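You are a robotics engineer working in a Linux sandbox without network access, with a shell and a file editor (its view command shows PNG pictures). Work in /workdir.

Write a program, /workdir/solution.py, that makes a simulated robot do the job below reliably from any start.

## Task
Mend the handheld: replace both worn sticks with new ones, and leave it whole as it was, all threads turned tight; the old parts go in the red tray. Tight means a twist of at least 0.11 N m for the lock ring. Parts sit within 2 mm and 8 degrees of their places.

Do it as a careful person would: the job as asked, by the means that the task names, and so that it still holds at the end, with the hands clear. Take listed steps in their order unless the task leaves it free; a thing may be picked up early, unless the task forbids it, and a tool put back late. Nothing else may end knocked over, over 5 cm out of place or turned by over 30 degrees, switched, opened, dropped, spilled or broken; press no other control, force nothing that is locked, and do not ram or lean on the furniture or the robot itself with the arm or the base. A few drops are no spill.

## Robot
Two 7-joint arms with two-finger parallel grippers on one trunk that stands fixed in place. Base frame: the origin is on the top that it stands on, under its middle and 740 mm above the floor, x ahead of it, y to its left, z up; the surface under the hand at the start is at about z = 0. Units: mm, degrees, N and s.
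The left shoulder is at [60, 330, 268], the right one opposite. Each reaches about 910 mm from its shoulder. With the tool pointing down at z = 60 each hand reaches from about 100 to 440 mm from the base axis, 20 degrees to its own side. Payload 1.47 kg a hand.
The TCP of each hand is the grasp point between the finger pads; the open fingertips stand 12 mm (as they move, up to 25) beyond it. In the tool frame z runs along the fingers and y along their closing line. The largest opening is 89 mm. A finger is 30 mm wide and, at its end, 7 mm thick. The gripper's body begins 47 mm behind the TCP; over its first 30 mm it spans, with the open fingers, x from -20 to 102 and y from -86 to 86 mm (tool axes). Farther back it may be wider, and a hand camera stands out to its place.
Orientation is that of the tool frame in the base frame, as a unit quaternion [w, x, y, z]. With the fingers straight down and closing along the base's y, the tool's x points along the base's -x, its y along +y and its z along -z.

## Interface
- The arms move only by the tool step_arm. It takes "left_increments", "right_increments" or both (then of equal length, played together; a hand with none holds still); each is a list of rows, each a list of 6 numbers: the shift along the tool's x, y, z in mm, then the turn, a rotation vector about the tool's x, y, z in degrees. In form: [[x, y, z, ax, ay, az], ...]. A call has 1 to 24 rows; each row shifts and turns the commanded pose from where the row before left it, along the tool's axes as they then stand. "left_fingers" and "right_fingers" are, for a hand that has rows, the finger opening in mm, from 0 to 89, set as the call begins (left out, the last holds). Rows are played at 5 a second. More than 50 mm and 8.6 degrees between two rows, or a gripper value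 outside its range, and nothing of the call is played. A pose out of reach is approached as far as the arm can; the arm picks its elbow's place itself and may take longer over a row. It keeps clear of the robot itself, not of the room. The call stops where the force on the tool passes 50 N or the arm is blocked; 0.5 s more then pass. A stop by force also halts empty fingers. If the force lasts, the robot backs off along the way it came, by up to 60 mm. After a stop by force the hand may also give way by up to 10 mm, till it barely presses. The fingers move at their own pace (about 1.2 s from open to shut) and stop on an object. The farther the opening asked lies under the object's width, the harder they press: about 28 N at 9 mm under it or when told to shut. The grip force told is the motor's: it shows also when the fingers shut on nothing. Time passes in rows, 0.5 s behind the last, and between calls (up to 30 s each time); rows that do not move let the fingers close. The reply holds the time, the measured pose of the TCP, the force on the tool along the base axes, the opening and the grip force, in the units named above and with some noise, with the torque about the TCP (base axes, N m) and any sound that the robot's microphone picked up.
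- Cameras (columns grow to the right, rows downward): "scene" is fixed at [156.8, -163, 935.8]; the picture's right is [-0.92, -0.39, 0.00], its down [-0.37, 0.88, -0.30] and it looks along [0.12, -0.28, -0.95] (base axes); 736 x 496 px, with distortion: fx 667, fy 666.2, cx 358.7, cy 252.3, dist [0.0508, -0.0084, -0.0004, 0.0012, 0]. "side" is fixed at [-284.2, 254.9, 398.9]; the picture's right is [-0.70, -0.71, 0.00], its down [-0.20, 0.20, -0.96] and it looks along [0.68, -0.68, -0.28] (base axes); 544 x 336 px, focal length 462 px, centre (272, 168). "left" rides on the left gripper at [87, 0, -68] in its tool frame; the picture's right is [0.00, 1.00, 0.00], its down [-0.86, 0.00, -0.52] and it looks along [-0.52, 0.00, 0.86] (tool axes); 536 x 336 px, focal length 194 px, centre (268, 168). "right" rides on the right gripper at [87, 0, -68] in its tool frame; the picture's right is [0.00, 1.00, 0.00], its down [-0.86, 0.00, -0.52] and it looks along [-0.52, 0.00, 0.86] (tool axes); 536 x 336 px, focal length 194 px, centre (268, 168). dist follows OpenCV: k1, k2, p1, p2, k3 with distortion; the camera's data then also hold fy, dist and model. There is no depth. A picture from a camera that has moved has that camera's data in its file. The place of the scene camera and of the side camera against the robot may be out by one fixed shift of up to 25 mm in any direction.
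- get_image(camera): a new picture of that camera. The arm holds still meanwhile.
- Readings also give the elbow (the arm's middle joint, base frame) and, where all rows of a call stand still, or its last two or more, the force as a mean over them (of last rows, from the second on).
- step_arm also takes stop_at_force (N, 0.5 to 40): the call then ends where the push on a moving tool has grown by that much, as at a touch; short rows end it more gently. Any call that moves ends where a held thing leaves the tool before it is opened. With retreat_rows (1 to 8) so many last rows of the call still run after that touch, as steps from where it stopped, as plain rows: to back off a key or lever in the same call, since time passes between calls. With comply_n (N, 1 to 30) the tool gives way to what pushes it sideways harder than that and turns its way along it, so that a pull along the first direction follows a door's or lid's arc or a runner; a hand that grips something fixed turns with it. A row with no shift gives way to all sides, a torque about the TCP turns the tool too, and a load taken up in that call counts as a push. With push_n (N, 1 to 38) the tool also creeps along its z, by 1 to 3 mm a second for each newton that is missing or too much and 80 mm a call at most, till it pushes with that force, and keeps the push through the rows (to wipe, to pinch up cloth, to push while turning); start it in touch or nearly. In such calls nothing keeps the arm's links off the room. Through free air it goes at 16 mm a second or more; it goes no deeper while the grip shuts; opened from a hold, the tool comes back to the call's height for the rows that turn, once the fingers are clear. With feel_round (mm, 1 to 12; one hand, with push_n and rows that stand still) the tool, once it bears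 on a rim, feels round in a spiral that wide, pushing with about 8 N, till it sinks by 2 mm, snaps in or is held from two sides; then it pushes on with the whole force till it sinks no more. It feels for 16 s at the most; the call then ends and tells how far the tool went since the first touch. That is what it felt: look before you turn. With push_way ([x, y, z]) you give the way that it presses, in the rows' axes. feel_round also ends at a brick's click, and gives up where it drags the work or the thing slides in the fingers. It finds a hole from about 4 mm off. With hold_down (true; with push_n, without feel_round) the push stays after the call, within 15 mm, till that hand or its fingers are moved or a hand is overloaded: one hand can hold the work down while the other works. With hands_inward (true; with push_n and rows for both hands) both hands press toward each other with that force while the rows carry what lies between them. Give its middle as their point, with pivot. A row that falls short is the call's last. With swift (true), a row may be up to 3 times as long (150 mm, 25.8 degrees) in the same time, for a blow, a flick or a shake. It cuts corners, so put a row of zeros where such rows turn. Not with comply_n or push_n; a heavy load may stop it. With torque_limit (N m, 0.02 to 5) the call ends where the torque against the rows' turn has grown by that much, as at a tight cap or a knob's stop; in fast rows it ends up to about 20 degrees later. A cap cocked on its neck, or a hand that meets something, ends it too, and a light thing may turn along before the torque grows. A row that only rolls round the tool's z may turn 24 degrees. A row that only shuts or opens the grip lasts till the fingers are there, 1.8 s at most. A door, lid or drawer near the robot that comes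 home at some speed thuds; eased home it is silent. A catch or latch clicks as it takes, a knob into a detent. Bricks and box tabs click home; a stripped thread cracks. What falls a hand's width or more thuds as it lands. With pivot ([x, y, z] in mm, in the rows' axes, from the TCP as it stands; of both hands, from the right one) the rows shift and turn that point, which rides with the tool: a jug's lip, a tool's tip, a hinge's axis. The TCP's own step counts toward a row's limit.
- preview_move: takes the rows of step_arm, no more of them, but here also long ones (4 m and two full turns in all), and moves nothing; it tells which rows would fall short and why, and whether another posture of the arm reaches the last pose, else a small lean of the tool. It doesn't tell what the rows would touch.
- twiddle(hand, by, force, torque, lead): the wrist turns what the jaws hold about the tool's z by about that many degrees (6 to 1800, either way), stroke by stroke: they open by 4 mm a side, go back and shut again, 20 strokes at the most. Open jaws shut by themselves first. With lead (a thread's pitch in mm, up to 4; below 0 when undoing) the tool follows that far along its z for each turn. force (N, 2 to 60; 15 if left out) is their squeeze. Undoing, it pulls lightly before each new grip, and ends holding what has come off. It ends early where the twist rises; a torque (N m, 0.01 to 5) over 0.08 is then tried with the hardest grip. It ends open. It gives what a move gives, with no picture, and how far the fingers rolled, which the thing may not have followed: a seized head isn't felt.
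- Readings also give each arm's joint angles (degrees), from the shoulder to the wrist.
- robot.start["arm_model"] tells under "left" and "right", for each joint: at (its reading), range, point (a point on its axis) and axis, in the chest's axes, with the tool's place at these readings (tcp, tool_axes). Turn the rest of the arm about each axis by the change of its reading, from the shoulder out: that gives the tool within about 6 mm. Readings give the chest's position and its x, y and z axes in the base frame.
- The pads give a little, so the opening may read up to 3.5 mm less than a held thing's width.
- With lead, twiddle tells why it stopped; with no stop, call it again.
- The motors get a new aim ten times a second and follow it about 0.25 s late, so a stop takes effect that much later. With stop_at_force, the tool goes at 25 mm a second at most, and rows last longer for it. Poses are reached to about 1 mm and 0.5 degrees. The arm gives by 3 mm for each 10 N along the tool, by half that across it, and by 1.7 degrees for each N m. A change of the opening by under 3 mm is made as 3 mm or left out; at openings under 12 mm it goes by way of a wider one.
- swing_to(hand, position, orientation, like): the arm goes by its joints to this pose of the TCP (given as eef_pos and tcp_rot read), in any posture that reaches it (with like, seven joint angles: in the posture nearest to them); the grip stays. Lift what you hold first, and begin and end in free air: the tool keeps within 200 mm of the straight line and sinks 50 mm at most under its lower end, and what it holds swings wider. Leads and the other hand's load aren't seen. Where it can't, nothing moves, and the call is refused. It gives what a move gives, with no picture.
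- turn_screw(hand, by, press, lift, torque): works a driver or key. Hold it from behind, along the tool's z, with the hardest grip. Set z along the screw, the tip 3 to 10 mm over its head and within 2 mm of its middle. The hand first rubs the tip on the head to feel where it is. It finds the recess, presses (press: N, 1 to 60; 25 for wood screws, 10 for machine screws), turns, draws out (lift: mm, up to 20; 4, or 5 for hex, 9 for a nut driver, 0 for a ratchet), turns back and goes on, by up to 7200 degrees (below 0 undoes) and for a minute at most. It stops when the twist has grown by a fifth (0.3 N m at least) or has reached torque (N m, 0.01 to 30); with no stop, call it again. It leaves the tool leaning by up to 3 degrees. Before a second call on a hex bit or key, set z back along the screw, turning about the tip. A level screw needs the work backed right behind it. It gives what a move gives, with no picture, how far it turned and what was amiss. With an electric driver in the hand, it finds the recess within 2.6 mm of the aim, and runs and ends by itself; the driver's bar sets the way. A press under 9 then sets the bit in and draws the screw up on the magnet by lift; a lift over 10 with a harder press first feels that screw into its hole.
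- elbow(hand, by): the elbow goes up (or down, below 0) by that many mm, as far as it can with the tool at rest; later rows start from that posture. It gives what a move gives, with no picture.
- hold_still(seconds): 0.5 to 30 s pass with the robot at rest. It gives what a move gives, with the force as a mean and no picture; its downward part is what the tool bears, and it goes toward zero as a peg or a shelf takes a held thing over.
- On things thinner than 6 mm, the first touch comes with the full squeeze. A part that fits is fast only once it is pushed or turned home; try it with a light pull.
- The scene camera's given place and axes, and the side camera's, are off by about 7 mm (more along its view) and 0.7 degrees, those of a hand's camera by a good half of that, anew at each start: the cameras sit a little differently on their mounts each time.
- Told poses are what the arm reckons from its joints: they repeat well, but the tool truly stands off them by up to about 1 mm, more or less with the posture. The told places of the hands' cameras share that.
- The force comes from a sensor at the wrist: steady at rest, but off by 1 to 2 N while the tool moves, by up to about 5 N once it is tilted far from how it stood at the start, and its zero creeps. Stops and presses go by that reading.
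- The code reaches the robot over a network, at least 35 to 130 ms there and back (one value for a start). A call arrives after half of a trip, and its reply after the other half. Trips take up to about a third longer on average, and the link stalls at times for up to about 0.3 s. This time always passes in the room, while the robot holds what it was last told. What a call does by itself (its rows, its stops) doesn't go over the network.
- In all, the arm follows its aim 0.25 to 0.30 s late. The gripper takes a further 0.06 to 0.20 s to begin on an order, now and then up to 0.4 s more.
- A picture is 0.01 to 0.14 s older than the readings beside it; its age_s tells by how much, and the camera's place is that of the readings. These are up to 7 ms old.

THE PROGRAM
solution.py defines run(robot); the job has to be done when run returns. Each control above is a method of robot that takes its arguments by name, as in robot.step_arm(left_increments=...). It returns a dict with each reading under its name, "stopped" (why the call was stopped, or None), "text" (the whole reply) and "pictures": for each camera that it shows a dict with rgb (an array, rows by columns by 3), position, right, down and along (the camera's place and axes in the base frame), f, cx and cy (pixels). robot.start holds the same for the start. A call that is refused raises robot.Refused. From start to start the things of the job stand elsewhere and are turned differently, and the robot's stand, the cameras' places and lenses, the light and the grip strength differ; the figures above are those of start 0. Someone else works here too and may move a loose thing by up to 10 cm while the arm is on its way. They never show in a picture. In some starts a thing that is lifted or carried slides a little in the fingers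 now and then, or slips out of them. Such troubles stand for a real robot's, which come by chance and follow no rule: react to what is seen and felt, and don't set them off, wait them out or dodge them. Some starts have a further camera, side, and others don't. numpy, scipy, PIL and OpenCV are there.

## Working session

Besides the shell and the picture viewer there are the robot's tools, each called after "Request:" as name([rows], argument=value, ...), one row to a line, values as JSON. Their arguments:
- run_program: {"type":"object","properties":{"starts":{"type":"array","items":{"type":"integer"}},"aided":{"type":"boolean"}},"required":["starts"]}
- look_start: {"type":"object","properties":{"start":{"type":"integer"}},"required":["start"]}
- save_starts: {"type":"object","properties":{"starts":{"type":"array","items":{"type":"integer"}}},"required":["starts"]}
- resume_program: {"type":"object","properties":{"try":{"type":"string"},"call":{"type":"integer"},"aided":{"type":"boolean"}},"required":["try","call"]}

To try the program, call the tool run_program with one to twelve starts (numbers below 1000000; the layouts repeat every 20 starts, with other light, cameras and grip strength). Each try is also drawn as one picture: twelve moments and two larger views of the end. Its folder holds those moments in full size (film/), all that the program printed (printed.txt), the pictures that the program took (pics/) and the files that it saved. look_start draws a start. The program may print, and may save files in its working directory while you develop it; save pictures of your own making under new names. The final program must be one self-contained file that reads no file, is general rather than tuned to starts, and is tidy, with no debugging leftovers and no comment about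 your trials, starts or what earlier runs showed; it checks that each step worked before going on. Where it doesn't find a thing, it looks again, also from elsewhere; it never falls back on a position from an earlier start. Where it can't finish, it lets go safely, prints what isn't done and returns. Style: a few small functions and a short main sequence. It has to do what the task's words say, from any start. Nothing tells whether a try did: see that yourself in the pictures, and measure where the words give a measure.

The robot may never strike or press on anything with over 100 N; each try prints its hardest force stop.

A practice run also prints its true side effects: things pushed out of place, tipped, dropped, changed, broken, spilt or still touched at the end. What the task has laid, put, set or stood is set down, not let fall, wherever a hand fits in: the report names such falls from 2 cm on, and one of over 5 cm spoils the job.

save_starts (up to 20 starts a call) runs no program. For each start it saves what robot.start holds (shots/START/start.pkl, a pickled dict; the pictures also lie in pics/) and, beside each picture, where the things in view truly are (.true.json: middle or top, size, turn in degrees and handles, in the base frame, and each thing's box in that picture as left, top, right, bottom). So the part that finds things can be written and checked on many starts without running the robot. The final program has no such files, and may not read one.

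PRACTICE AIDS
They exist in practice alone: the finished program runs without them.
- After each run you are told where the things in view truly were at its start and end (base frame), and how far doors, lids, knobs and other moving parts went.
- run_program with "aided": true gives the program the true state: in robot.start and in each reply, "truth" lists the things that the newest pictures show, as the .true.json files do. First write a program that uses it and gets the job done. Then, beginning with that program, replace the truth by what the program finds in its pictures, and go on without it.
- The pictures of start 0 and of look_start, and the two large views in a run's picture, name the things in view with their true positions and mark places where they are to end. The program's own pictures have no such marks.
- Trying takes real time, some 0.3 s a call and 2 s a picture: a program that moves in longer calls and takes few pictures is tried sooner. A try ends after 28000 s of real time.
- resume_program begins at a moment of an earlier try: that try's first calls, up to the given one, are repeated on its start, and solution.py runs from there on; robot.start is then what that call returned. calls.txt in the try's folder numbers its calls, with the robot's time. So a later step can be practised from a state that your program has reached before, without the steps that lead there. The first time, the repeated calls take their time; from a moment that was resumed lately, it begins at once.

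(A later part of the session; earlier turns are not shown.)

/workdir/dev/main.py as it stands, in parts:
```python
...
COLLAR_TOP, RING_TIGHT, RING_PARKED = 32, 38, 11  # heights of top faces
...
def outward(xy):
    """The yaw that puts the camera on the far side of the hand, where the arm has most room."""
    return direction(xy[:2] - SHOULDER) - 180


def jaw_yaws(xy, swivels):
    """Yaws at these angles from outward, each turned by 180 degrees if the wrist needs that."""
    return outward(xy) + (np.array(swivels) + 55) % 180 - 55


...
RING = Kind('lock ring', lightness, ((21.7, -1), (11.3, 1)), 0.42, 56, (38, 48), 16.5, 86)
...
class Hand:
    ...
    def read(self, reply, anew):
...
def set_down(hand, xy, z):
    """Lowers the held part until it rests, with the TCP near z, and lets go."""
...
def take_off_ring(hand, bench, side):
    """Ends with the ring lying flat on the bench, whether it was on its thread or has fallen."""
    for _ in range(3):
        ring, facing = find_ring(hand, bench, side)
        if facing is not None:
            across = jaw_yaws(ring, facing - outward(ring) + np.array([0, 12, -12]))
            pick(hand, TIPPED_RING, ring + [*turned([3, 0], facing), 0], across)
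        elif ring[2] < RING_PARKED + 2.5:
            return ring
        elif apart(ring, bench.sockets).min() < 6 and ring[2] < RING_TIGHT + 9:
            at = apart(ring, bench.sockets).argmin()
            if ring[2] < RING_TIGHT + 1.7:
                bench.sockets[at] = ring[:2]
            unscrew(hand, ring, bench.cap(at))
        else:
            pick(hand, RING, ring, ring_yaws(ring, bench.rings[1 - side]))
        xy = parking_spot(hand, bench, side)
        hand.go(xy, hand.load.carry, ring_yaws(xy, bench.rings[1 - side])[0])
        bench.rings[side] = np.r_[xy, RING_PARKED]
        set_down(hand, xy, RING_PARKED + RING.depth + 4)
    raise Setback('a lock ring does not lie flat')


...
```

```bash
cd /workdir; cp dev/main.py dev/main_v6.py
python - <<'E'
s=open('dev/main.py').read()
s=s.replace("""            across = jaw_yaws(ring, facing - outward(ring) + np.array([0, 12, -12]))
""","""            across = jaw_yaws(ring, facing - outward(ring) + np.array([0, 12, -12, 35, -35]))
""")
s=s.replace("""        set_down(hand, xy, RING_PARKED + RING.depth + 4)
""","""        set_down(hand, xy, RING_PARKED + RING.depth + (4 if facing is None else 10))
""")
open('dev/main.py','w').write(s)
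E
diff dev/main_v6.py dev/main.py; awk 'length>120' dev/main.py; cat dev/main.py dev/wrap.py > solution.py; ls runs | tail -20
```

```text
687c687
<             across = jaw_yaws(ring, facing - outward(ring) + np.array([0, 12, -12]))
---
>             across = jaw_yaws(ring, facing - outward(ring) + np.array([0, 12, -12, 35, -35]))
701c701
<         set_down(hand, xy, RING_PARKED + RING.depth + 4)
---
>         set_down(hand, xy, RING_PARKED + RING.depth + (4 if facing is None else 10))
045_start321
045_start323
045_start325
045_start326
045_start331
046_start320
046_start326
046_start331
047_start320
047_start321
047_start323
047_start325
047_start326
047_start331
048_start320
048_start322
048_start327
048_start329
048_start331
048_start333
```

Request:
run_program(starts=[340,341,342,343,344,345,346,347,348,349,350,351])

```text
start 340: the program ran to its end; ended at 496 s after 339 calls; force stops 0; side effects: none; picture: runs/049_start340/film.png
truly, at the start (base frame, mm): new stick middle [344.0, -170.0, 22.0], turned -70.0 degrees; new stick middle [363.0, -220.0, 22.0], turned -70.0 degrees; lock ring middle [242.0, -221.0, 33.0], turned -90.0 degrees; lock ring middle [242.0, -389.0, 33.0], turned -90.0 degrees; worn stick middle [240.0, -221.0, 32.0], turned -90.0 degrees; worn stick middle [240.0, -389.0, 32.0], turned -90.0 degrees; red tray top [378.0, -414.0, 4.0], turned -91.0 degrees; drift logger middle [438.0, 52.0, 33.0], turned -90.0 degrees; leaflet middle [568.0, -347.0, 133.0], turned -88.0 degrees; wiring chart middle [586.0, 135.0, 133.0], turned -90.0 degrees; red tray middle [378.0, -414.0, 9.0], turned -91.0 degrees; blue plug middle [320.0, -54.0, 6.0], turned -180.0 degrees; red plug middle [277.0, -54.0, 6.0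], turned -180.0 degrees; green tray middle [355.0, -194.0, 6.0], turned -70.0 degrees; yellow plug middle [234.0, -54.0, 6.0], turned -180.0 degrees; stick jig middle [438.0, 218.0, 45.0], turned -90.0 degrees
truly, at the end (base frame, mm): new stick middle [241.0, -221.0, 32.0], turned -91.0 degrees; new stick middle [239.0, -390.0, 32.0], turned -90.0 degrees; lock ring middle [243.0, -221.0, 33.0], turned -59.0 degrees; lock ring middle [241.0, -389.0, 33.0], turned -52.0 degrees; worn stick middle [375.0, -439.0, 22.0], turned -152.0 degrees; worn stick middle [377.0, -390.0, 22.0], turned -102.0 degrees; red tray top [378.0, -414.0, 4.0], turned -91.0 degrees; handheld middle [230.0, -305.0, 20.0], turned -90.0 degrees; red tray middle [378.0, -414.0, 9.0], turned -91.0 degrees; green tray middle [356.0, -195.0, 6.0], turned -69.0 degrees; leaflet middle [568.0, -347.0, 133.0], turned -88.0 degrees; stick jig middle [438.0, 218.0, 45.0], turned -90.0 degrees; yellow plug middle [234.0, -54.0, 6.0], turned -180.0 degrees; red plug middle [277.0, -54.0, 6.0], turned -180.0 degrees; green plug middle [191.0, -54.0, 6.0], turned -180.0 degrees; blue plug middle [320.0, -54.0, 6.0], turned -180.0 degrees
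Both sticks are replaced and both lock rings are tight.

start 341: the program ran to its end; ended at 489 s after 347 calls; force stops 0; side effects: none; picture: runs/049_start341/film.png
truly, at the start (base frame, mm): new stick middle [347.0, -33.0, 22.0], turned -90.0 degrees; new stick middle [346.0, -87.0, 22.0], turned -90.0 degrees; lock ring middle [242.0, -121.0, 33.0], turned -90.0 degrees; lock ring middle [242.0, -289.0, 33.0], turned -90.0 degrees; worn stick middle [240.0, -121.0, 32.0], turned -90.0 degrees; worn stick middle [240.0, -289.0, 32.0], turned -90.0 degrees; red tray top [388.0, -269.0, 4.0], turned -80.0 degrees; drift logger middle [438.0, 152.0, 33.0], turned -90.0 degrees; green tray middle [348.0, -60.0, 6.0], turned -90.0 degrees; blue plug middle [320.0, 46.0, 6.0], turned -180.0 degrees; leaflet middle [550.0, -244.0, 133.0], turned -90.0 degrees; red plug middle [277.0, 46.0, 6.0], turned -180.0 degrees; wiring chart middle [586.0, 235.0, 133.0], turned -90.0 degrees; yellow plug middle [234.0, 46.0, 6.0], turned -180.0 degrees; red tray middle [388.0, -269.0, 9.0], turned -80.0 degrees; handheld middle [230.0, -205.0, 20.0], turned -90.0 degrees
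truly, at the end (base frame, mm): new stick middle [241.0, -121.0, 32.0], turned -88.0 degrees; new stick middle [239.0, -289.0, 32.0], turned -90.0 degrees; lock ring middle [243.0, -121.0, 33.0], turned -36.0 degrees; lock ring middle [241.0, -289.0, 33.0], turned -61.0 degrees; worn stick middle [387.0, -296.0, 22.0], turned -151.0 degrees; worn stick middle [381.0, -247.0, 22.0], turned -107.0 degrees; red tray top [388.0, -270.0, 4.0], turned -80.0 degrees; handheld middle [230.0, -205.0, 20.0], turned -90.0 degrees; red tray middle [388.0, -270.0, 9.0], turned -80.0 degrees; green tray middle [348.0, -60.0, 6.0], turned -90.0 degrees; leaflet middle [550.0, -244.0, 133.0], turned -90.0 degrees; stick jig middle [438.0, 318.0, 45.0], turned -90.0 degrees; drift logger middle [438.0, 152.0, 33.0], turned -90.0 degrees; yellow plug middle [234.0, 46.0, 6.0], turned -180.0 degrees; wiring chart middle [586.0, 235.0, 133.0], turned -90.0 degrees; red plug middle [277.0, 46.0, 6.0], turned -180.0 degrees
bin_worn_stick: the worn stick is not in the fingers
Both sticks are replaced and both lock rings are tight.

start 342: the program ran to its end; ended at 503 s after 342 calls; force stops 0; side effects: none; picture: runs/049_start342/film.png
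truly, at the start (base frame, mm): new stick middle [352.0, -82.0, 22.0], turned -71.0 degrees; new stick middle [369.0, -133.0, 22.0], turned -71.0 degrees; lock ring middle [242.0, -121.0, 33.0], turned -90.0 degrees; lock ring middle [242.0, -289.0, 33.0], turned -90.0 degrees; worn stick middle [240.0, -121.0, 32.0], turned -90.0 degrees; worn stick middle [240.0, -289.0, 32.0], turned -90.0 degrees; red tray top [394.0, -251.0, 4.0], turned 149.0 degrees; red tray middle [394.0, -251.0, 9.0], turned 149.0 degrees; handheld middle [230.0, -205.0, 20.0], turned -90.0 degrees; drift logger middle [438.0, 152.0, 33.0], turned -90.0 degrees; leaflet middle [584.0, -235.0, 133.0], turned -90.0 degrees; wiring chart middle [586.0, 235.0, 133.0], turned -90.0 degrees; green tray middle [362.0, -107.0, 6.0], turned -71.0 degrees; blue plug middle [320.0, 46.0, 6.0], turned -180.0 degrees; red plug middle [277.0, 46.0, 6.0], turned -180.0 degrees; yellow plug middle [234.0, 46.0, 6.0], turned -180.0 degrees
truly, at the end (base frame, mm): new stick middle [241.0, -120.0, 32.0], turned -90.0 degrees; new stick middle [239.0, -288.0, 32.0], turned -90.0 degrees; lock ring middle [243.0, -121.0, 33.0], turned -60.0 degrees; lock ring middle [241.0, -289.0, 33.0], turned -59.0 degrees; worn stick middle [370.0, -240.0, 22.0], turned -142.0 degrees; worn stick middle [414.0, -265.0, 22.0], turned -105.0 degrees; red tray top [394.0, -251.0, 4.0], turned 149.0 degrees; handheld middle [230.0, -204.0, 20.0], turned -90.0 degrees; red tray middle [394.0, -251.0, 9.0], turned 149.0 degrees; green tray middle [362.0, -107.0, 6.0], turned -71.0 degrees; stick jig middle [438.0, 318.0, 45.0], turned -90.0 degrees; leaflet middle [584.0, -235.0, 133.0], turned -90.0 degrees; drift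 logger middle [438.0, 152.0, 33.0], turned -90.0 degrees; yellow plug middle [234.0, 46.0, 6.0], turned -180.0 degrees; wiring chart middle [586.0, 235.0, 133.0], turned -90.0 degrees; red plug middle [277.0, 46.0, 6.0], turned -180.0 degrees
Both sticks are replaced and both lock rings are tight.

start 343: the program ran to its end; ended at 482 s after 337 calls; force stops 0; side effects: none; picture: runs/049_start343/film.png
truly, at the start (base frame, mm): new stick middle [439.0, -237.0, 22.0], turned -96.0 degrees; new stick middle [434.0, -291.0, 22.0], turned -96.0 degrees; lock ring middle [292.0, -221.0, 33.0], turned -90.0 degrees; lock ring middle [292.0, -389.0, 33.0], turned -90.0 degrees; worn stick middle [290.0, -221.0, 32.0], turned -90.0 degrees; worn stick middle [290.0, -389.0, 32.0], turned -90.0 degrees; red tray top [418.0, -424.0, 4.0], turned 87.0 degrees; red tray middle [418.0, -424.0, 9.0], turned 87.0 degrees; blue plug middle [370.0, -54.0, 6.0], turned -180.0 degrees; drift logger middle [488.0, 52.0, 33.0], turned -90.0 degrees; red plug middle [327.0, -54.0, 6.0], turned -180.0 degrees; leaflet middle [619.0, -331.0, 133.0], turned -89.0 degrees; yellow plug middle [284.0, -54.0, 6.0], turned -180.0 degrees; green plug middle [241.0, -54.0, 6.0], turned -180.0 degrees; green tray middle [438.0, -264.0, 6.0], turned -96.0 degrees; handheld middle [280.0, -305.0, 20.0], turned -90.0 degrees
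truly, at the end (base frame, mm): new stick middle [290.0, -221.0, 32.0], turned -90.0 degrees; new stick middle [290.0, -389.0, 32.0], turned -90.0 degrees; lock ring middle [293.0, -220.0, 33.0], turned -67.0 degrees; lock ring middle [291.0, -388.0, 33.0], turned -60.0 degrees; worn stick middle [414.0, -449.0, 22.0], turned -145.0 degrees; worn stick middle [417.0, -401.0, 22.0], turned -105.0 degrees; red tray top [418.0, -424.0, 4.0], turned 87.0 degrees; handheld middle [280.0, -304.0, 20.0], turned -90.0 degrees; red tray middle [418.0, -424.0, 9.0], turned 87.0 degrees; green tray middle [438.0, -264.0, 6.0], turned -96.0 degrees; leaflet middle [619.0, -331.0, 133.0], turned -89.0 degrees; stick jig middle [488.0, 218.0, 45.0], turned -90.0 degrees; yellow plug middle [284.0, -54.0, 6.0], turned -180.0 degrees; red plug middle [327.0, -54.0, 6.0], turned -180.0 degrees; green plug middle [241.0, -54.0, 6.0], turned -180.0 degrees; blue plug middle [370.0, -54.0, 6.0], turned -180.0 degrees
Both sticks are replaced and both lock rings are tight.

start 344: the program ran to its end; ended at 557 s after 376 calls; force stops 0; side effects: none; picture: runs/049_start344/film.png
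truly, at the start (base frame, mm): new stick middle [369.0, -115.0, 22.0], turned -68.0 degrees; new stick middle [389.0, -165.0, 22.0], turned -68.0 degrees; lock ring middle [242.0, -121.0, 33.0], turned -90.0 degrees; lock ring middle [242.0, -289.0, 33.0], turned -90.0 degrees; worn stick middle [240.0, -121.0, 32.0], turned -90.0 degrees; worn stick middle [240.0, -289.0, 32.0], turned -90.0 degrees; red tray top [365.0, -293.0, 4.0], turned 26.0 degrees; drift logger middle [438.0, 152.0, 33.0], turned -90.0 degrees; blue plug middle [320.0, 46.0, 6.0], turned -180.0 degrees; green tray middle [381.0, -140.0, 6.0], turned -68.0 degrees; leaflet middle [564.0, -250.0, 133.0], turned -90.0 degrees; wiring chart middle [586.0, 235.0, 133.0], turned -90.0 degrees; red plug middle [277.0, 46.0, 6.0], turned -180.0 degrees; red tray middle [365.0, -293.0, 9.0], turned 26.0 degrees; handheld middle [230.0, -205.0, 20.0], turned -90.0 degrees; yellow plug middle [234.0, 46.0, 6.0], turned -180.0 degrees
truly, at the end (base frame, mm): new stick middle [241.0, -121.0, 32.0], turned -90.0 degrees; new stick middle [239.0, -289.0, 32.0], turned -92.0 degrees; lock ring middle [243.0, -121.0, 33.0], turned -74.0 degrees; lock ring middle [241.0, -289.0, 33.0], turned -51.0 degrees; worn stick middle [339.0, -305.0, 22.0], turned -148.0 degrees; worn stick middle [386.0, -284.0, 22.0], turned -111.0 degrees; red tray top [365.0, -293.0, 4.0], turned 26.0 degrees; handheld middle [230.0, -204.0, 20.0], turned -90.0 degrees; red tray middle [365.0, -293.0, 9.0], turned 26.0 degrees; green tray middle [381.0, -140.0, 6.0], turned -68.0 degrees; leaflet middle [564.0, -250.0, 133.0], turned -90.0 degrees; stick jig middle [438.0, 318.0, 45.0], turned -90.0 degrees; drift logger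 middle [438.0, 152.0, 33.0], turned -90.0 degrees; yellow plug middle [234.0, 46.0, 6.0], turned -180.0 degrees; red plug middle [277.0, 46.0, 6.0], turned -180.0 degrees; wiring chart middle [586.0, 235.0, 133.0], turned -90.0 degrees
fit_ring: the lock ring is not in the fingers
Both sticks are replaced and both lock rings are tight.

start 345: the program ran to its end; ended at 490 s after 335 calls; force stops 0; side effects: none; picture: runs/049_start345/film.png
truly, at the start (base frame, mm): new stick middle [393.0, -100.0, 22.0], turned -81.0 degrees; new stick middle [401.0, -153.0, 22.0], turned -81.0 degrees; lock ring middle [292.0, -171.0, 33.0], turned -90.0 degrees; lock ring middle [292.0, -339.0, 33.0], turned -90.0 degrees; worn stick middle [290.0, -171.0, 32.0], turned -90.0 degrees; worn stick middle [290.0, -339.0, 32.0], turned -90.0 degrees; red tray top [416.0, -356.0, 4.0], turned -92.0 degrees; red tray middle [416.0, -356.0, 9.0], turned -92.0 degrees; blue plug middle [370.0, -5.0, 6.0], turned -180.0 degrees; green tray middle [399.0, -126.0, 6.0], turned -81.0 degrees; red plug middle [327.0, -5.0, 6.0], turned -180.0 degrees; yellow plug middle [284.0, -5.0, 6.0], turned -180.0 degrees; handheld middle [280.0, -255.0, 20.0], turned -90.0 degrees; drift logger middle [488.0, 102.0, 33.0], turned -90.0 degrees; green plug middle [241.0, -5.0, 6.0], turned -180.0 degrees; leaflet middle [587.0, -290.0, 133.0], turned -95.0 degrees
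truly, at the end (base frame, mm): new stick middle [291.0, -171.0, 32.0], turned -90.0 degrees; new stick middle [290.0, -338.0, 32.0], turned -90.0 degrees; lock ring middle [293.0, -171.0, 33.0], turned -27.0 degrees; lock ring middle [291.0, -339.0, 33.0], turned -90.0 degrees; worn stick middle [413.0, -382.0, 22.0], turned -144.0 degrees; worn stick middle [414.0, -334.0, 22.0], turned -106.0 degrees; red tray top [416.0, -356.0, 4.0], turned -92.0 degrees; handheld middle [280.0, -255.0, 20.0], turned -90.0 degrees; red tray middle [416.0, -356.0, 9.0], turned -92.0 degrees; green tray middle [399.0, -126.0, 6.0], turned -81.0 degrees; leaflet middle [587.0, -290.0, 133.0], turned -95.0 degrees; stick jig middle [488.0, 268.0, 45.0], turned -90.0 degrees; yellow plug middle [284.0, -5.0, 6.0], turned -180.0 degrees; red plug middle [327.0, -5.0, 6.0], turned -180.0 degrees; green plug middle [241.0, -5.0, 6.0], turned -180.0 degrees; blue plug middle [370.0, -5.0, 6.0], turned -180.0 degrees
Both sticks are replaced and both lock rings are tight.

start 346: the program ran to its end; ended at 496 s after 340 calls; force stops 0; side effects: none; picture: runs/049_start346/film.png
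truly, at the start (base frame, mm): new stick middle [430.0, -103.0, 22.0], turned -80.0 degrees; new stick middle [439.0, -156.0, 22.0], turned -80.0 degrees; lock ring middle [292.0, -121.0, 33.0], turned -90.0 degrees; lock ring middle [292.0, -289.0, 33.0], turned -90.0 degrees; worn stick middle [290.0, -121.0, 32.0], turned -90.0 degrees; worn stick middle [290.0, -289.0, 32.0], turned -90.0 degrees; red tray top [411.0, -324.0, 4.0], turned 104.0 degrees; drift logger middle [488.0, 152.0, 33.0], turned -90.0 degrees; blue plug middle [370.0, 45.0, 6.0], turned -180.0 degrees; green tray middle [436.0, -129.0, 6.0], turned -80.0 degrees; red plug middle [327.0, 45.0, 6.0], turned -180.0 degrees; handheld middle [280.0, -205.0, 20.0], turned -90.0 degrees; red tray middle [411.0, -324.0, 9.0], turned 104.0 degrees; leaflet middle [606.0, -251.0, 133.0], turned -90.0 degrees; yellow plug middle [284.0, 45.0, 6.0], turned -180.0 degrees; wiring chart middle [636.0, 235.0, 133.0], turned -90.0 degrees
truly, at the end (base frame, mm): new stick middle [290.0, -121.0, 32.0], turned -90.0 degrees; new stick middle [290.0, -289.0, 32.0], turned -90.0 degrees; lock ring middle [293.0, -121.0, 33.0], turned -33.0 degrees; lock ring middle [291.0, -289.0, 33.0], turned -49.0 degrees; worn stick middle [415.0, -350.0, 22.0], turned -146.0 degrees; worn stick middle [403.0, -302.0, 22.0], turned -114.0 degrees; red tray top [411.0, -324.0, 4.0], turned 104.0 degrees; handheld middle [280.0, -205.0, 20.0], turned -90.0 degrees; red tray middle [411.0, -324.0, 9.0], turned 104.0 degrees; green tray middle [436.0, -129.0, 6.0], turned -80.0 degrees; leaflet middle [606.0, -251.0, 133.0], turned -90.0 degrees; stick jig middle [488.0, 318.0, 45.0], turned -90.0 degrees; yellow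 plug middle [284.0, 45.0, 6.0], turned -180.0 degrees; red plug middle [327.0, 45.0, 6.0], turned -180.0 degrees; green plug middle [241.0, 45.0, 6.0], turned -180.0 degrees; blue plug middle [370.0, 45.0, 6.0], turned -180.0 degrees
Both sticks are replaced and both lock rings are tight.

start 347: the program ran to its end; ended at 512 s after 340 calls; force stops 0; side effects: none; picture: runs/049_start347/film.png
truly, at the start (base frame, mm): new stick middle [403.0, -170.0, 22.0], turned -72.0 degrees; new stick middle [419.0, -221.0, 22.0], turned -72.0 degrees; lock ring middle [292.0, -221.0, 33.0], turned -90.0 degrees; lock ring middle [292.0, -389.0, 33.0], turned -90.0 degrees; worn stick middle [290.0, -221.0, 32.0], turned -90.0 degrees; worn stick middle [290.0, -389.0, 32.0], turned -90.0 degrees; red tray top [408.0, -363.0, 4.0], turned -100.0 degrees; drift logger middle [488.0, 52.0, 33.0], turned -90.0 degrees; blue plug middle [370.0, -54.0, 6.0], turned -180.0 degrees; red plug middle [327.0, -54.0, 6.0], turned -180.0 degrees; yellow plug middle [284.0, -54.0, 6.0], turned -180.0 degrees; green plug middle [241.0, -54.0, 6.0], turned -180.0 degrees; handheld middle [280.0, -305.0, 20.0], turned -90.0 degrees; green tray middle [413.0, -195.0, 6.0], turned -72.0 degrees; wiring chart middle [636.0, 135.0, 133.0], turned -90.0 degrees; red tray middle [408.0, -363.0, 9.0], turned -100.0 degrees
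truly, at the end (base frame, mm): new stick middle [290.0, -389.0, 32.0], turned -90.0 degrees; new stick middle [291.0, -221.0, 32.0], turned -89.0 degrees; lock ring middle [293.0, -221.0, 33.0], turned -66.0 degrees; lock ring middle [291.0, -389.0, 33.0], turned -75.0 degrees; worn stick middle [403.0, -389.0, 22.0], turned -144.0 degrees; worn stick middle [410.0, -340.0, 22.0], turned -97.0 degrees; red tray top [408.0, -363.0, 4.0], turned -100.0 degrees; handheld middle [280.0, -305.0, 20.0], turned -90.0 degrees; red tray middle [408.0, -363.0, 9.0], turned -100.0 degrees; green tray middle [413.0, -195.0, 6.0], turned -72.0 degrees; leaflet middle [604.0, -356.0, 133.0], turned -91.0 degrees; stick jig middle [488.0, 218.0, 45.0], turned -90.0 degrees; yellow plug middle [284.0, -54.0, 6.0], turned -180.0 degrees; red plug middle [327.0, -54.0, 6.0], turned -180.0 degrees; green plug middle [241.0, -54.0, 6.0], turned -180.0 degrees; blue plug middle [370.0, -54.0, 6.0], turned -180.0 degrees
Both sticks are replaced and both lock rings are tight.

start 348: the program ran to its end; ended at 492 s after 339 calls; force stops 0; side effects: none; picture: runs/049_start348/film.png
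truly, at the start (base frame, mm): new stick middle [435.0, -102.0, 22.0], turned -109.0 degrees; new stick middle [417.0, -152.0, 22.0], turned -109.0 degrees; lock ring middle [292.0, -121.0, 33.0], turned -90.0 degrees; lock ring middle [292.0, -289.0, 33.0], turned -90.0 degrees; worn stick middle [290.0, -121.0, 32.0], turned -90.0 degrees; worn stick middle [290.0, -289.0, 32.0], turned -90.0 degrees; red tray top [412.0, -325.0, 4.0], turned -170.0 degrees; red tray middle [412.0, -325.0, 9.0], turned -170.0 degrees; handheld middle [280.0, -205.0, 20.0], turned -90.0 degrees; blue plug middle [370.0, 46.0, 6.0], turned -180.0 degrees; red plug middle [327.0, 46.0, 6.0], turned -180.0 degrees; green tray middle [428.0, -128.0, 6.0], turned -109.0 degrees; yellow plug middle [284.0, 46.0, 6.0], turned -180.0 degrees; drift logger middle [488.0, 152.0, 33.0], turned -90.0 degrees; green plug middle [241.0, 46.0, 6.0], turned -180.0 degrees; leaflet middle [611.0, -264.0, 133.0], turned -89.0 degrees
truly, at the end (base frame, mm): new stick middle [290.0, -122.0, 32.0], turned -90.0 degrees; new stick middle [290.0, -289.0, 32.0], turned -92.0 degrees; lock ring middle [293.0, -121.0, 33.0], turned -61.0 degrees; lock ring middle [292.0, -289.0, 33.0], turned -60.0 degrees; worn stick middle [384.0, -331.0, 22.0], turned -145.0 degrees; worn stick middle [434.0, -323.0, 22.0], turned -114.0 degrees; red tray top [412.0, -325.0, 4.0], turned -170.0 degrees; handheld middle [280.0, -205.0, 20.0], turned -90.0 degrees; red tray middle [412.0, -325.0, 9.0], turned -170.0 degrees; green tray middle [428.0, -128.0, 6.0], turned -109.0 degrees; leaflet middle [611.0, -264.0, 133.0], turned -89.0 degrees; stick jig middle [488.0, 318.0, 45.0], turned -90.0 degrees; yellow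 plug middle [284.0, 46.0, 6.0], turned -180.0 degrees; red plug middle [327.0, 46.0, 6.0], turned -180.0 degrees; green plug middle [241.0, 46.0, 6.0], turned -180.0 degrees; blue plug middle [370.0, 46.0, 6.0], turned -180.0 degrees
Both sticks are replaced and both lock rings are tight.

start 349: the program ran to its end; ended at 504 s after 339 calls; force stops 0; side effects: none; picture: runs/049_start349/film.png
truly, at the start (base frame, mm): new stick middle [394.0, -142.0, 22.0], turned -90.0 degrees; new stick middle [394.0, -196.0, 22.0], turned -90.0 degrees; lock ring middle [292.0, -171.0, 33.0], turned -90.0 degrees; lock ring middle [292.0, -339.0, 33.0], turned -90.0 degrees; worn stick middle [290.0, -171.0, 32.0], turned -90.0 degrees; worn stick middle [290.0, -339.0, 32.0], turned -90.0 degrees; red tray top [407.0, -310.0, 4.0], turned -90.0 degrees; drift logger middle [488.0, 102.0, 33.0], turned -90.0 degrees; blue plug middle [370.0, -4.0, 6.0], turned -180.0 degrees; handheld middle [280.0, -255.0, 20.0], turned -90.0 degrees; red plug middle [327.0, -4.0, 6.0], turned -180.0 degrees; green tray middle [396.0, -169.0, 6.0], turned -90.0 degrees; red tray middle [407.0, -310.0, 9.0], turned -90.0 degrees; leaflet middle [583.0, -265.0, 133.0], turned -96.0 degrees; yellow plug middle [284.0, -4.0, 6.0], turned -180.0 degrees; wiring chart middle [636.0, 185.0, 133.0], turned -90.0 degrees
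truly, at the end (base frame, mm): new stick middle [291.0, -172.0, 32.0], turned -90.0 degrees; new stick middle [290.0, -340.0, 32.0], turned -91.0 degrees; lock ring middle [293.0, -171.0, 33.0], turned -56.0 degrees; lock ring middle [292.0, -339.0, 33.0], turned -62.0 degrees; worn stick middle [405.0, -337.0, 22.0], turned -136.0 degrees; worn stick middle [405.0, -287.0, 22.0], turned -100.0 degrees; red tray top [407.0, -310.0, 4.0], turned -90.0 degrees; handheld middle [280.0, -255.0, 20.0], turned -90.0 degrees; red tray middle [407.0, -310.0, 9.0], turned -90.0 degrees; green tray middle [396.0, -169.0, 6.0], turned -90.0 degrees; leaflet middle [583.0, -265.0, 133.0], turned -96.0 degrees; stick jig middle [488.0, 268.0, 45.0], turned -90.0 degrees; yellow plug middle [284.0, -4.0, 6.0], turned -180.0 degrees; red plug middle [327.0, -4.0, 6.0], turned -180.0 degrees; green plug middle [241.0, -4.0, 6.0], turned -180.0 degrees; blue plug middle [370.0, -4.0, 6.0], turned -180.0 degrees
Both sticks are replaced and both lock rings are tight.

start 350: the program ran to its end; ended at 515 s after 340 calls; force stops 0; side effects: none; picture: runs/049_start350/film.png
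truly, at the start (base frame, mm): new stick middle [383.0, -161.0, 22.0], turned -90.0 degrees; new stick middle [383.0, -215.0, 22.0], turned -90.0 degrees; lock ring middle [242.0, -221.0, 33.0], turned -90.0 degrees; lock ring middle [242.0, -389.0, 33.0], turned -90.0 degrees; worn stick middle [240.0, -221.0, 32.0], turned -90.0 degrees; worn stick middle [240.0, -389.0, 32.0], turned -90.0 degrees; red tray top [384.0, -391.0, 4.0], turned 31.0 degrees; leaflet middle [581.0, -369.0, 133.0], turned -90.0 degrees; wiring chart middle [586.0, 135.0, 133.0], turned -90.0 degrees; drift logger middle [438.0, 52.0, 33.0], turned -90.0 degrees; red tray middle [384.0, -391.0, 9.0], turned 31.0 degrees; blue plug middle [320.0, -54.0, 6.0], turned -180.0 degrees; stick jig middle [438.0, 218.0, 45.0], turned -90.0 degrees; handheld middle [230.0, -305.0, 20.0], turned -90.0 degrees; green tray middle [385.0, -188.0, 6.0], turned -90.0 degrees; red plug middle [277.0, -54.0, 6.0], turned -180.0 degrees
truly, at the end (base frame, mm): new stick middle [240.0, -389.0, 32.0], turned -89.0 degrees; new stick middle [241.0, -221.0, 32.0], turned -90.0 degrees; lock ring middle [243.0, -221.0, 33.0], turned -61.0 degrees; lock ring middle [241.0, -389.0, 33.0], turned -58.0 degrees; worn stick middle [360.0, -405.0, 22.0], turned -146.0 degrees; worn stick middle [403.0, -380.0, 22.0], turned -98.0 degrees; red tray top [384.0, -391.0, 4.0], turned 31.0 degrees; handheld middle [230.0, -305.0, 20.0], turned -90.0 degrees; red tray middle [384.0, -391.0, 9.0], turned 31.0 degrees; green tray middle [385.0, -188.0, 6.0], turned -90.0 degrees; leaflet middle [581.0, -369.0, 133.0], turned -90.0 degrees; stick jig middle [438.0, 218.0, 45.0], turned -90.0 degrees; yellow plug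 middle [234.0, -54.0, 6.0], turned -180.0 degrees; red plug middle [277.0, -54.0, 6.0], turned -180.0 degrees; green plug middle [191.0, -54.0, 6.0], turned -180.0 degrees; blue plug middle [320.0, -54.0, 6.0], turned -180.0 degrees
Both sticks are replaced and both lock rings are tight.

start 351: the program ran to its end; ended at 494 s after 337 calls; force stops 0; side effects: none; picture: runs/049_start351/film.png
truly, at the start (base frame, mm): new stick middle [295.0, -164.0, 22.0], turned -86.0 degrees; new stick middle [299.0, -218.0, 22.0], turned -86.0 degrees; lock ring middle [192.0, -221.0, 33.0], turned -90.0 degrees; lock ring middle [192.0, -389.0, 33.0], turned -90.0 degrees; worn stick middle [190.0, -221.0, 32.0], turned -90.0 degrees; worn stick middle [190.0, -389.0, 32.0], turned -90.0 degrees; red tray top [301.0, -410.0, 4.0], turned -90.0 degrees; leaflet middle [464.0, -340.0, 133.0], turned -88.0 degrees; drift logger middle [388.0, 52.0, 33.0], turned -90.0 degrees; blue plug middle [270.0, -55.0, 6.0], turned -180.0 degrees; wiring chart middle [536.0, 135.0, 133.0], turned -90.0 degrees; red plug middle [227.0, -55.0, 6.0], turned -180.0 degrees; green tray middle [299.0, -191.0, 6.0], turned -86.0 degrees; yellow plug middle [184.0, -55.0, 6.0], turned -180.0 degrees; green plug middle [141.0, -55.0, 6.0], turned -180.0 degrees; stick jig middle [388.0, 218.0, 45.0], turned -90.0 degrees
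truly, at the end (base frame, mm): new stick middle [191.0, -222.0, 32.0], turned -91.0 degrees; new stick middle [189.0, -390.0, 32.0], turned -91.0 degrees; lock ring middle [193.0, -222.0, 33.0], turned -20.0 degrees; lock ring middle [191.0, -390.0, 33.0], turned -56.0 degrees; worn stick middle [298.0, -435.0, 22.0], turned -162.0 degrees; worn stick middle [300.0, -386.0, 22.0], turned -99.0 degrees; red tray top [301.0, -410.0, 4.0], turned -90.0 degrees; handheld middle [180.0, -305.0, 20.0], turned -90.0 degrees; red tray middle [301.0, -410.0, 9.0], turned -90.0 degrees; green tray middle [301.0, -193.0, 6.0], turned -87.0 degrees; leaflet middle [464.0, -340.0, 133.0], turned -88.0 degrees; stick jig middle [388.0, 218.0, 45.0], turned -90.0 degrees; yellow plug middle [184.0, -55.0, 6.0], turned -180.0 degrees; red plug middle [227.0, -55.0, 6.0], turned -180.0 degrees; wiring chart middle [536.0, 135.0, 133.0], turned -90.0 degrees; green plug middle [141.0, -55.0, 6.0], turned -180.0 degrees
Both sticks are replaced and both lock rings are tight.
```

```bash
cd /workdir; grep -E "RAISED|!!|CRASH|wiggle|-> False" runs/049*/log.txt | cut -c1-220; echo; grep -E "screw_on" runs/049*/log.txt | cut -c1-170; echo; grep -n -B8 -A22 "RAISED" runs/049_start341/log.txt | cut -c1-190 | head -70
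```

```text
runs/049_start341/log.txt: 175.1 #019 ..!! stopped in row 5 (right hand): the held thing left the tool; the commanded pose is now the measured one [] | p=[ 307.8 -215.7   95.7] yaw=-120 w=0.0 fz=-0.4 tq=0.0 | 
runs/049_start341/log.txt: 175.1 #019 .place_in_tray RAISED Setback('the worn stick is not in the fingers') | p=[ 307.8 -215.7   95.7] yaw=-120 w=0.0 fz=-0.4 tq=0.0 | 
runs/049_start341/log.txt: 175.1 #019 bin_worn_stick RAISED Setback('the worn stick is not in the fingers') | p=[ 307.8 -215.7   95.7] yaw=-120 w=0.0 fz=-0.4 tq=0.0 | 
runs/049_start344/log.txt: 302.8 #046 .pick RAISED Setback('the lock ring is not in the fingers') | p=[220.2 -31.   27.8] yaw=-143 w=30.4 fz=0.2 tq=-0.01 | 
runs/049_start344/log.txt: 302.8 #046 fit_ring RAISED Setback('the lock ring is not in the fingers') | p=[220.2 -31.   27.8] yaw=-143 w=30.4 fz=0.2 tq=-0.01 | 

runs/049_start340/log.txt: 380.6 #046 .screw_on  -> 719.9885352169389 | p=[ 242.3 -221.7   56.1] yaw=-134 w=42.4 fz=0.3 tq=0.27 | 
runs/049_start340/log.txt: 488.0 #052 .screw_on  -> 724.6275396898681 | p=[ 240.9 -389.4   56.1] yaw=-158 w=42.4 fz=0.5 tq=0.28 | 
runs/049_start341/log.txt: 379.6 #047 .screw_on  -> 715.4935649471274 | p=[ 242.  -121.2   56.2] yaw=-112 w=42.4 fz=-0.2 tq=0.32 | 
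runs/049_start341/log.txt: 480.9 #053 .screw_on  -> 722.087132336206 | p=[ 241.4 -288.6   56.2] yaw=-124 w=43.9 fz=-0.4 tq=0.23 | 
runs/049_start342/log.txt: 379.5 #046 .screw_on  -> 720.4852048045822 | p=[ 241.4 -119.6   56.1] yaw=-116 w=43.7 fz=0.1 tq=0.42 | 
runs/049_start342/log.txt: 494.7 #052 .screw_on  -> 734.4564990915558 | p=[ 241.3 -288.1   55.9] yaw=-136 w=42.9 fz=-0.2 tq=0.36 | 
runs/049_start343/log.txt: 372.6 #046 .screw_on  -> 723.6594448547094 | p=[ 292.3 -221.2   56.2] yaw=-114 w=42.5 fz=0.1 tq=0.34 | 
runs/049_start343/log.txt: 473.4 #052 .screw_on  -> 720.5146963783726 | p=[ 291.1 -388.6   56. ] yaw=-149 w=44.0 fz=0.0 tq=0.32 | 
runs/049_start344/log.txt: 443.2 #062 .screw_on  -> 723.732556489784 | p=[ 242.4 -120.    55.8] yaw=-90 w=42.2 fz=0.2 tq=0.35 | 
runs/049_start344/log.txt: 548.8 #068 .screw_on  -> 724.0950165954282 | p=[ 240.9 -288.8   55.7] yaw=-126 w=42.2 fz=0.2 tq=0.27 | 
runs/049_start345/log.txt: 378.2 #046 .screw_on  -> 722.0436973305539 | p=[ 292.  -170.1   55.8] yaw=-103 w=42.4 fz=-0.2 tq=0.25 | 
runs/049_start345/log.txt: 481.5 #052 .screw_on  -> 718.7736231349583 | p=[ 291.2 -338.7   55.9] yaw=-166 w=42.4 fz=-0.2 tq=0.22 | 
runs/049_start346/log.txt: 379.3 #046 .screw_on  -> 722.3992536283245 | p=[ 291.8 -120.5   56.3] yaw=-95 w=44.0 fz=0.2 tq=0.29 | 
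runs/049_start346/log.txt: 487.6 #052 .screw_on  -> 720.090229047788 | p=[ 291.4 -288.3   56. ] yaw=-155 w=42.4 fz=0.1 tq=0.36 | 
runs/049_start347/log.txt: 390.1 #046 .screw_on  -> 723.6139842563434 | p=[ 292.9 -221.8   55.8] yaw=-114 w=42.9 fz=-0.4 tq=0.44 | 
runs/049_start347/log.txt: 502.2 #052 .screw_on  -> 722.9607776197324 | p=[ 291.5 -389.3   56.2] yaw=-182 w=42.5 fz=-0.5 tq=0.29 | 
runs/049_start348/log.txt: 373.8 #046 .screw_on  -> 722.8191022303492 | p=[ 292.9 -120.9   55.9] yaw=-96 w=44.0 fz=-0.1 tq=0.23 | 
runs/049_start348/log.txt: 482.9 #052 .screw_on  -> 721.5477869893471 | p=[ 291.1 -290.1   55.8] yaw=-157 w=43.6 fz=0.4 tq=0.28 | 
runs/049_start349/log.txt: 386.9 #046 .screw_on  -> 722.2042464515196 | p=[ 292.8 -171.6   55.3] yaw=-133 w=42.3 fz=0.0 tq=0.31 | 
runs/049_start349/log.txt: 494.7 #052 .screw_on  -> 721.2569525985127 | p=[ 290.2 -339.5   55.9] yaw=-169 w=42.3 fz=0.6 tq=0.23 | 
runs/049_start350/log.txt: 394.3 #046 .screw_on  -> 721.9616975880306 | p=[ 242.  -219.8   56. ] yaw=-106 w=42.4 fz=0.1 tq=0.23 | 
runs/049_start350/log.txt: 506.1 #052 .screw_on  -> 731.7397491881372 | p=[ 242. -389.   56.] yaw=-164 w=42.4 fz=0.2 tq=0.31 | 
runs/049_start351/log.txt: 379.9 #046 .screw_on  -> 720.2624811215162 | p=[ 192.5 -221.6   55.7] yaw=-96 w=42.5 fz=0.6 tq=0.28 | 
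runs/049_start351/log.txt: 485.8 #052 .screw_on  -> 722.8837002101405 | p=[ 192.  -390.5   55.8] yaw=-162 w=42.5 fz=0.4 tq=0.23 | 

23- 159.6 #016 .find_ring  -> (array([275.5, -16.4,  10.5]), None) | p=[274.8 -16.4  95.1] yaw=-170 w=55.9 fz=-0.2 tq=0.02 | 
24- 159.6 #016 take_off_ring  -> [275.5 -16.4  10.5] | p=[274.8 -16.4  95.1] yaw=-170 w=55.9 fz=-0.2 tq=0.02 | 
25- 162.3 #017 .find_tray  -> (array([ 386.5, -268.5]), 100.12467098236084, True, 8458) | p=[ 311.5 -185.6  199.4] yaw=-175 w=55.9 fz=-0.4 tq=-0.01 | 
26- 162.3 #017 .newcomer  -> None | p=[ 311.5 -185.6  199.4] yaw=-175 w=55.9 fz=-0.4 tq=-0.01 | 
27- 167.0 #019 .locate sock -> [ 241.  -120.4   32.5] | p=[ 240.1 -120.8   94.8] yaw=-86 w=55.9 fz=-0.2 tq=0.0 | 
28- 170.8 #019 ..touch  -> 58.2 | p=[ 239.7 -119.2   58.2] yaw=-86 w=55.9 fz=-0.1 tq=0.01 | 
29- 173.7 #019 .pick worn -> None | p=[ 239.4 -119.4   95.4] yaw=-86 w=17.7 fz=-0.7 tq=0.0 | 
30- 175.1 #019 ..!! stopped in row 5 (right hand): the held thing left the tool; the commanded pose is now the measured one [] | p=[ 307.8 -215.7   95.7] yaw=-120 w=0.0 fz=-0.4 tq=0.0 | 
31: 175.1 #019 .place_in_tray RAISED Setback('the worn stick is not in the fingers') | p=[ 307.8 -215.7   95.7] yaw=-120 w=0.0 fz=-0.4 tq=0.0 | 
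32: 175.1 #019 bin_worn_stick RAISED Setback('the worn stick is not in the fingers') | p=[ 307.8 -215.7   95.7] yaw=-120 w=0.0 fz=-0.4 tq=0.0 | 
33-bin_worn_stick: the worn stick is not in the fingers
34- 177.1 #019 let_go  -> None | p=[ 307.9 -215.7   95.6] yaw=-120 w=17.9 fz=-0.4 tq=0.01 | 
35- 179.8 #020 .find_tray  -> (array([ 386.7, -268.1]), 99.46232318878174, True, 8431) | p=[ 311.5 -185.1  200.6] yaw=-175 w=55.9 fz=-0.3 tq=0.01 | 
36- 179.8 #020 .newcomer  -> [ 257.8 -169.7   50.5] | p=[ 311.5 -185.1  200.6] yaw=-175 w=55.9 fz=-0.3 tq=0.01 | 
37- 185.4 #020 ..touch  -> 59.1 | p=[ 257.9 -169.6   59.1] yaw=-96 w=55.9 fz=-0.2 tq=0.01 | 
38- 188.3 #020 .pick worn -> None | p=[ 257.7 -169.5   96.3] yaw=-96 w=18.7 fz=-0.5 tq=0.01 | 
39- 190.1 #021 .place_in_tray  -> [ 390.9 -295.1] | p=[ 346.4 -267.7   95.9] yaw=-139 w=18.7 fz=-0.5 tq=0.01 | 
40- 195.4 #021 ..touch  -> 36.3 | p=[ 390.7 -294.9   36.3] yaw=-139 w=18.7 fz=0.4 tq=0.01 | 
41- 197.8 #021 .set_down  -> None | p=[ 390.9 -295.    95.1] yaw=-139 w=36.9 fz=-0.4 tq=0.01 | 
42- 200.4 #022 .find_tray  -> (array([ 386.7, -268.6]), 99.92624568939209, True, 7346) | p=[ 311.4 -185.   199.7] yaw=-175 w=55.6 fz=-0.5 tq=0.0 | 
43- 200.4 #022 bin_worn_stick  -> None | p=[ 311.4 -185.   199.7] yaw=-175 w=55.6 fz=-0.5 tq=0.0 | 
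44- 202.0 #023 .find_tray  -> (array([ 386.7, -268.7]), 100.08059787750244, True, 7357) | p=[ 311.6 -185.   199.9] yaw=-175 w=55.6 fz=-0.4 tq=0.01 | 
45- 202.0 #023 .newcomer  -> None | p=[ 311.6 -185.   199.9] yaw=-175 w=55.6 fz=-0.4 tq=0.01 | 
46- 207.1 #025 .locate sock -> [ 241.5 -288.    31.8] | p=[ 241.7 -288.3   94.7] yaw=-122 w=55.6 fz=-0.2 tq=0.01 | 
47- 210.8 #025 ..touch  -> 58.5 | p=[ 240.9 -286.9   58.5] yaw=-122 w=55.6 fz=-0.1 tq=0.02 | 
48- 213.8 #025 .pick worn -> None | p=[ 240.3 -286.7   96.1] yaw=-122 w=17.7 fz=-0.6 tq=0.0 | 
49- 215.2 #026 .place_in_tray  -> [ 382.6 -246. ] | p=[ 347.1 -268.6   95.6] yaw=-139 w=17.7 fz=-1.0 tq=0.0 | 
50- 219.6 #026 ..touch  -> 49.0 | p=[ 382.4 -246.2   49. ] yaw=-139 w=17.7 fz=0.2 tq=0.01 | 
51- 221.7 #026 .set_down  -> None | p=[ 382.5 -246.1   95. ] yaw=-139 w=35.1 fz=-0.4 tq=0.01 | 
52- 224.1 #027 .find_tray  -> (array([ 386.8, -268.4]), 100.49147701263428, True, 6399) | p=[ 311.8 -184.5  200.1] yaw=-175 w=56.4 fz=-0.3 tq=0.01 | 
53- 224.1 #027 bin_worn_stick  -> None | p=[ 311.8 -184.5  200.1] yaw=-175 w=56.4 fz=-0.3 tq=0.01 | 
54- 228.7 #029 .locate sock -> [ 241.1 -120.3   32.5] | p=[ 241.3 -120.    94.3] yaw=-86 w=56.4 fz=-0.2 tq=0.0 | 
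```

```bash
cd /workdir; grep -n -B8 -A30 "RAISED" runs/049_start344/log.txt | cut -c1-190 | head -70; ls runs/049_start344 | head -100; cat runs/049_start344/printed.txt
```

```text
58- 278.9 #040 .touch  -> 70.9 | p=[ 241.2 -287.9   70.9] yaw=-132 w=17.6 fz=0.7 tq=0.0 | 
59- 285.1 #042 .locate new  -> [ 241.9 -287.7   50.8] | p=[ 242.4 -287.6   95.4] yaw=-212 w=35.2 fz=0.5 tq=0.0 | 
60- 285.1 #042 fit_new_stick  -> None | p=[ 242.4 -287.6   95.4] yaw=-212 w=35.2 fz=0.5 tq=0.0 | 
61- 290.4 #044 .locate sock -> [ 241.5 -120.8   32.2] | p=[ 242.3 -121.    95. ] yaw=-86 w=56.3 fz=0.4 tq=0.0 | 
62- 296.7 #046 ...locate lock -> [219.3 -31.2   9.8] | p=[219.7 -31.1  95.3] yaw=-163 w=56.3 fz=0.1 tq=0.0 | 
63- 296.7 #046 ..find_ring  -> (array([219.3, -31.2,   9.8]), None) | p=[219.7 -31.1  95.3] yaw=-163 w=56.3 fz=0.1 tq=0.0 | 
64- 296.7 #046 .take_off_ring  -> [219.3 -31.2   9.8] | p=[219.7 -31.1  95.3] yaw=-163 w=56.3 fz=0.1 tq=0.0 | 
65- 301.4 #046 ..touch  -> 28.0 | p=[220.2 -30.9  28. ] yaw=-143 w=56.3 fz=0.2 tq=0.0 | 
66: 302.8 #046 .pick RAISED Setback('the lock ring is not in the fingers') | p=[220.2 -31.   27.8] yaw=-143 w=30.4 fz=0.2 tq=-0.01 | 
67: 302.8 #046 fit_ring RAISED Setback('the lock ring is not in the fingers') | p=[220.2 -31.   27.8] yaw=-143 w=30.4 fz=0.2 tq=-0.01 | 
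68-fit_ring: the lock ring is not in the fingers
69- 305.5 #046 let_go  -> None | p=[219.8 -30.7  94.8] yaw=-143 w=48.3 fz=0.1 tq=-0.01 | 
70- 310.3 #048 .locate sock -> [ 241.5 -120.7   32.6] | p=[ 241.8 -119.9   94.7] yaw=-86 w=56.3 fz=0.2 tq=-0.01 | 
71- 334.0 #052 ...locate lock -> None | p=[220.6 -31.   95.1] yaw=-73 w=56.3 fz=-0.1 tq=0.0 | 
72- 343.8 #055 ...locate lock -> [283.8 -30.4   9.7] | p=[294.  -29.4  95.5] yaw=-83 w=56.3 fz=0.6 tq=-0.01 | 
73- 344.8 #056 ...locate lock -> None | p=[297.5 -43.2  94.8] yaw=-85 w=56.3 fz=0.1 tq=-0.01 | 
74- 345.8 #057 ...locate lock -> None | p=[303.8 -51.5  95.4] yaw=-86 w=56.3 fz=0.1 tq=-0.01 | 
75- 352.8 #060 ...locate lock -> [284.4 -30.3  10. ] | p=[283.3 -21.3  95.2] yaw=-172 w=56.3 fz=0.1 tq=-0.01 | 
76- 358.0 #062 ...locate lock -> [127.2  -3.5   9.5] | p=[128.7  -2.2  94.7] yaw=-57 w=56.3 fz=0.4 tq=0.0 | 
77- 358.0 #062 ..find_ring  -> (array([127.2,  -3.5,   9.5]), None) | p=[128.7  -2.2  94.7] yaw=-57 w=56.3 fz=0.4 tq=0.0 | 
78- 358.0 #062 .take_off_ring  -> [127.2  -3.5   9.5] | p=[128.7  -2.2  94.7] yaw=-57 w=56.3 fz=0.4 tq=0.0 | 
79- 363.2 #062 ..touch  -> 27.2 | p=[128.2  -3.5  27.2] yaw=-102 w=56.3 fz=0.0 tq=-0.01 | 
80- 366.5 #062 .pick lock -> None | p=[127.8  -3.4  85.6] yaw=-102 w=42.9 fz=-0.1 tq=-0.01 | 
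81- 371.9 #062 .touch  -> 57.3 | p=[ 242.1 -120.3   57.3] yaw=-86 w=42.9 fz=0.4 tq=-0.01 | 
82- 443.2 #062 .screw_on  -> 723.732556489784 | p=[ 242.4 -120.    55.8] yaw=-90 w=42.2 fz=0.2 tq=0.35 | 
83-twists -176:0.0 -176:0.01 -176:0.0 -176:0.0 -176:-0.02 -176:-0.02 -176:-0.03 -165:-0.13S -75:-0.01 -76:0.12 -78:0.15 -79:0.14 -81:0.14 -82:0.15 -84:0.12 -85:0.16 -87:0.15 -88:0.17 -90:0.3
84- 449.5 #064 ..locate lock -> [ 242.5 -121.    38. ] | p=[ 242.3 -120.9   95.3] yaw=-176 w=55.7 fz=0.1 tq=-0.01 | 
85- 449.5 #064 .find_ring  -> (array([ 242.5, -121. ,   38. ]), None) | p=[ 242.3 -120.9   95.3] yaw=-176 w=55.7 fz=0.1 tq=-0.01 | 
86- 449.5 #064 fit_ring  -> None | p=[ 242.3 -120.9   95.3] yaw=-176 w=55.7 fz=0.1 tq=-0.01 | 
87- 454.7 #066 .locate sock -> [ 241.3 -288.9   32. ] | p=[ 242.3 -288.9   95. ] yaw=-122 w=55.7 fz=-0.1 tq=-0.01 | 
88- 460.5 #068 ...locate lock -> [284.  -30.4   9.9] | p=[283.9 -30.1  94.7] yaw=-172 w=55.7 fz=0.1 tq=-0.01 | 
89- 460.5 #068 ..find_ring  -> (array([284. , -30.4,   9.9]), None) | p=[283.9 -30.1  94.7] yaw=-172 w=55.7 fz=0.1 tq=-0.01 | 
90- 460.5 #068 .take_off_ring  -> [284.  -30.4   9.9] | p=[283.9 -30.1  94.7] yaw=-172 w=55.7 fz=0.1 tq=-0.01 | 
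91- 465.8 #068 ..touch  -> 27.3 | p=[284.2 -30.2  27.3] yaw=-127 w=55.7 fz=-0.2 tq=-0.02 | 
92- 468.9 #068 .pick lock -> None | p=[283.7 -30.2  86. ] yaw=-127 w=42.9 fz=-0.2 tq=-0.02 | 
93- 475.1 #068 .touch  -> 57.6 | p=[ 241.6 -288.5   57.6] yaw=-122 w=42.9 fz=1.1 tq=-0.02 | 
94- 548.8 #068 .screw_on  -> 724.0950165954282 | p=[ 240.9 -288.8   55.7] yaw=-126 w=42.2 fz=0.2 tq=0.27 | 
95-twists -212:-0.01 -212:-0.04 -212:0.01 -212:-0.01 -212:-0.03 -212:-0.02 -212:-0.02 -200:-0.1S -110:-0.01 -111:0.06 -113:0.12 -114:0.09 -116:0.1 -117:0.13 -119:0.12 -120:0.13 -122:0.12 -12
96- 555.1 #070 ..locate lock -> [ 241.2 -288.2   38.1] | p=[ 240.7 -288.1   95.1] yaw=-212 w=55.7 fz=0.0 tq=-0.02 | 
97- 555.1 #070 .find_ring  -> (array([ 241.2, -288.2,   38.1]), None) | p=[ 240.7 -288.1   95.1] yaw=-212 w=55.7 fz=0.0 tq=-0.02 | 
001_survey.pkl
002_survey.pkl
003_survey.pkl
004_survey.pkl
005_survey.pkl
006_survey.pkl
007_locate.pkl
008_locate.pkl
009_parking_spot.pkl
010_locate.pkl
011_locate.pkl
012_locate.pkl
013_locate.pkl
014_parking_spot.pkl
015_locate.pkl
016_locate.pkl
017_find_tray.pkl
018_locate.pkl
019_locate.pkl
020_place_in_tray.pkl
021_find_tray.pkl
022_find_tray.pkl
023_locate.pkl
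024_locate.pkl
025_place_in_tray.pkl
026_find_tray.pkl
027_locate.pkl
028_locate.pkl
029_fit_new_stick.pkl
030_find_new_stick.pkl
031_locate.pkl
032_locate.pkl
033_locate.pkl
034_locate.pkl
035_locate.pkl
036_locate.pkl
037_fit_new_stick.pkl
038_find_new_stick.pkl
039_locate.pkl
040_locate.pkl
041_locate.pkl
042_locate.pkl
043_locate.pkl
044_locate.pkl
045_locate.pkl
046_locate.pkl
047_locate.pkl
048_locate.pkl
049_find_ring.pkl
050_find_ring.pkl
051_find_ring.pkl
052_locate.pkl
053_find_ring.pkl
054_locate.pkl
055_locate.pkl
056_locate.pkl
057_locate.pkl
058_find_ring.pkl
059_locate.pkl
060_locate.pkl
061_locate.pkl
062_locate.pkl
063_locate.pkl
064_locate.pkl
065_locate.pkl
066_locate.pkl
067_locate.pkl
068_locate.pkl
069_locate.pkl
070_locate.pkl
calls.txt
film
film.png
log.txt
pics
printed.txt
solution.py
fit_ring: the lock ring is not in the fingers
Both sticks are replaced and both lock rings are tight.
```

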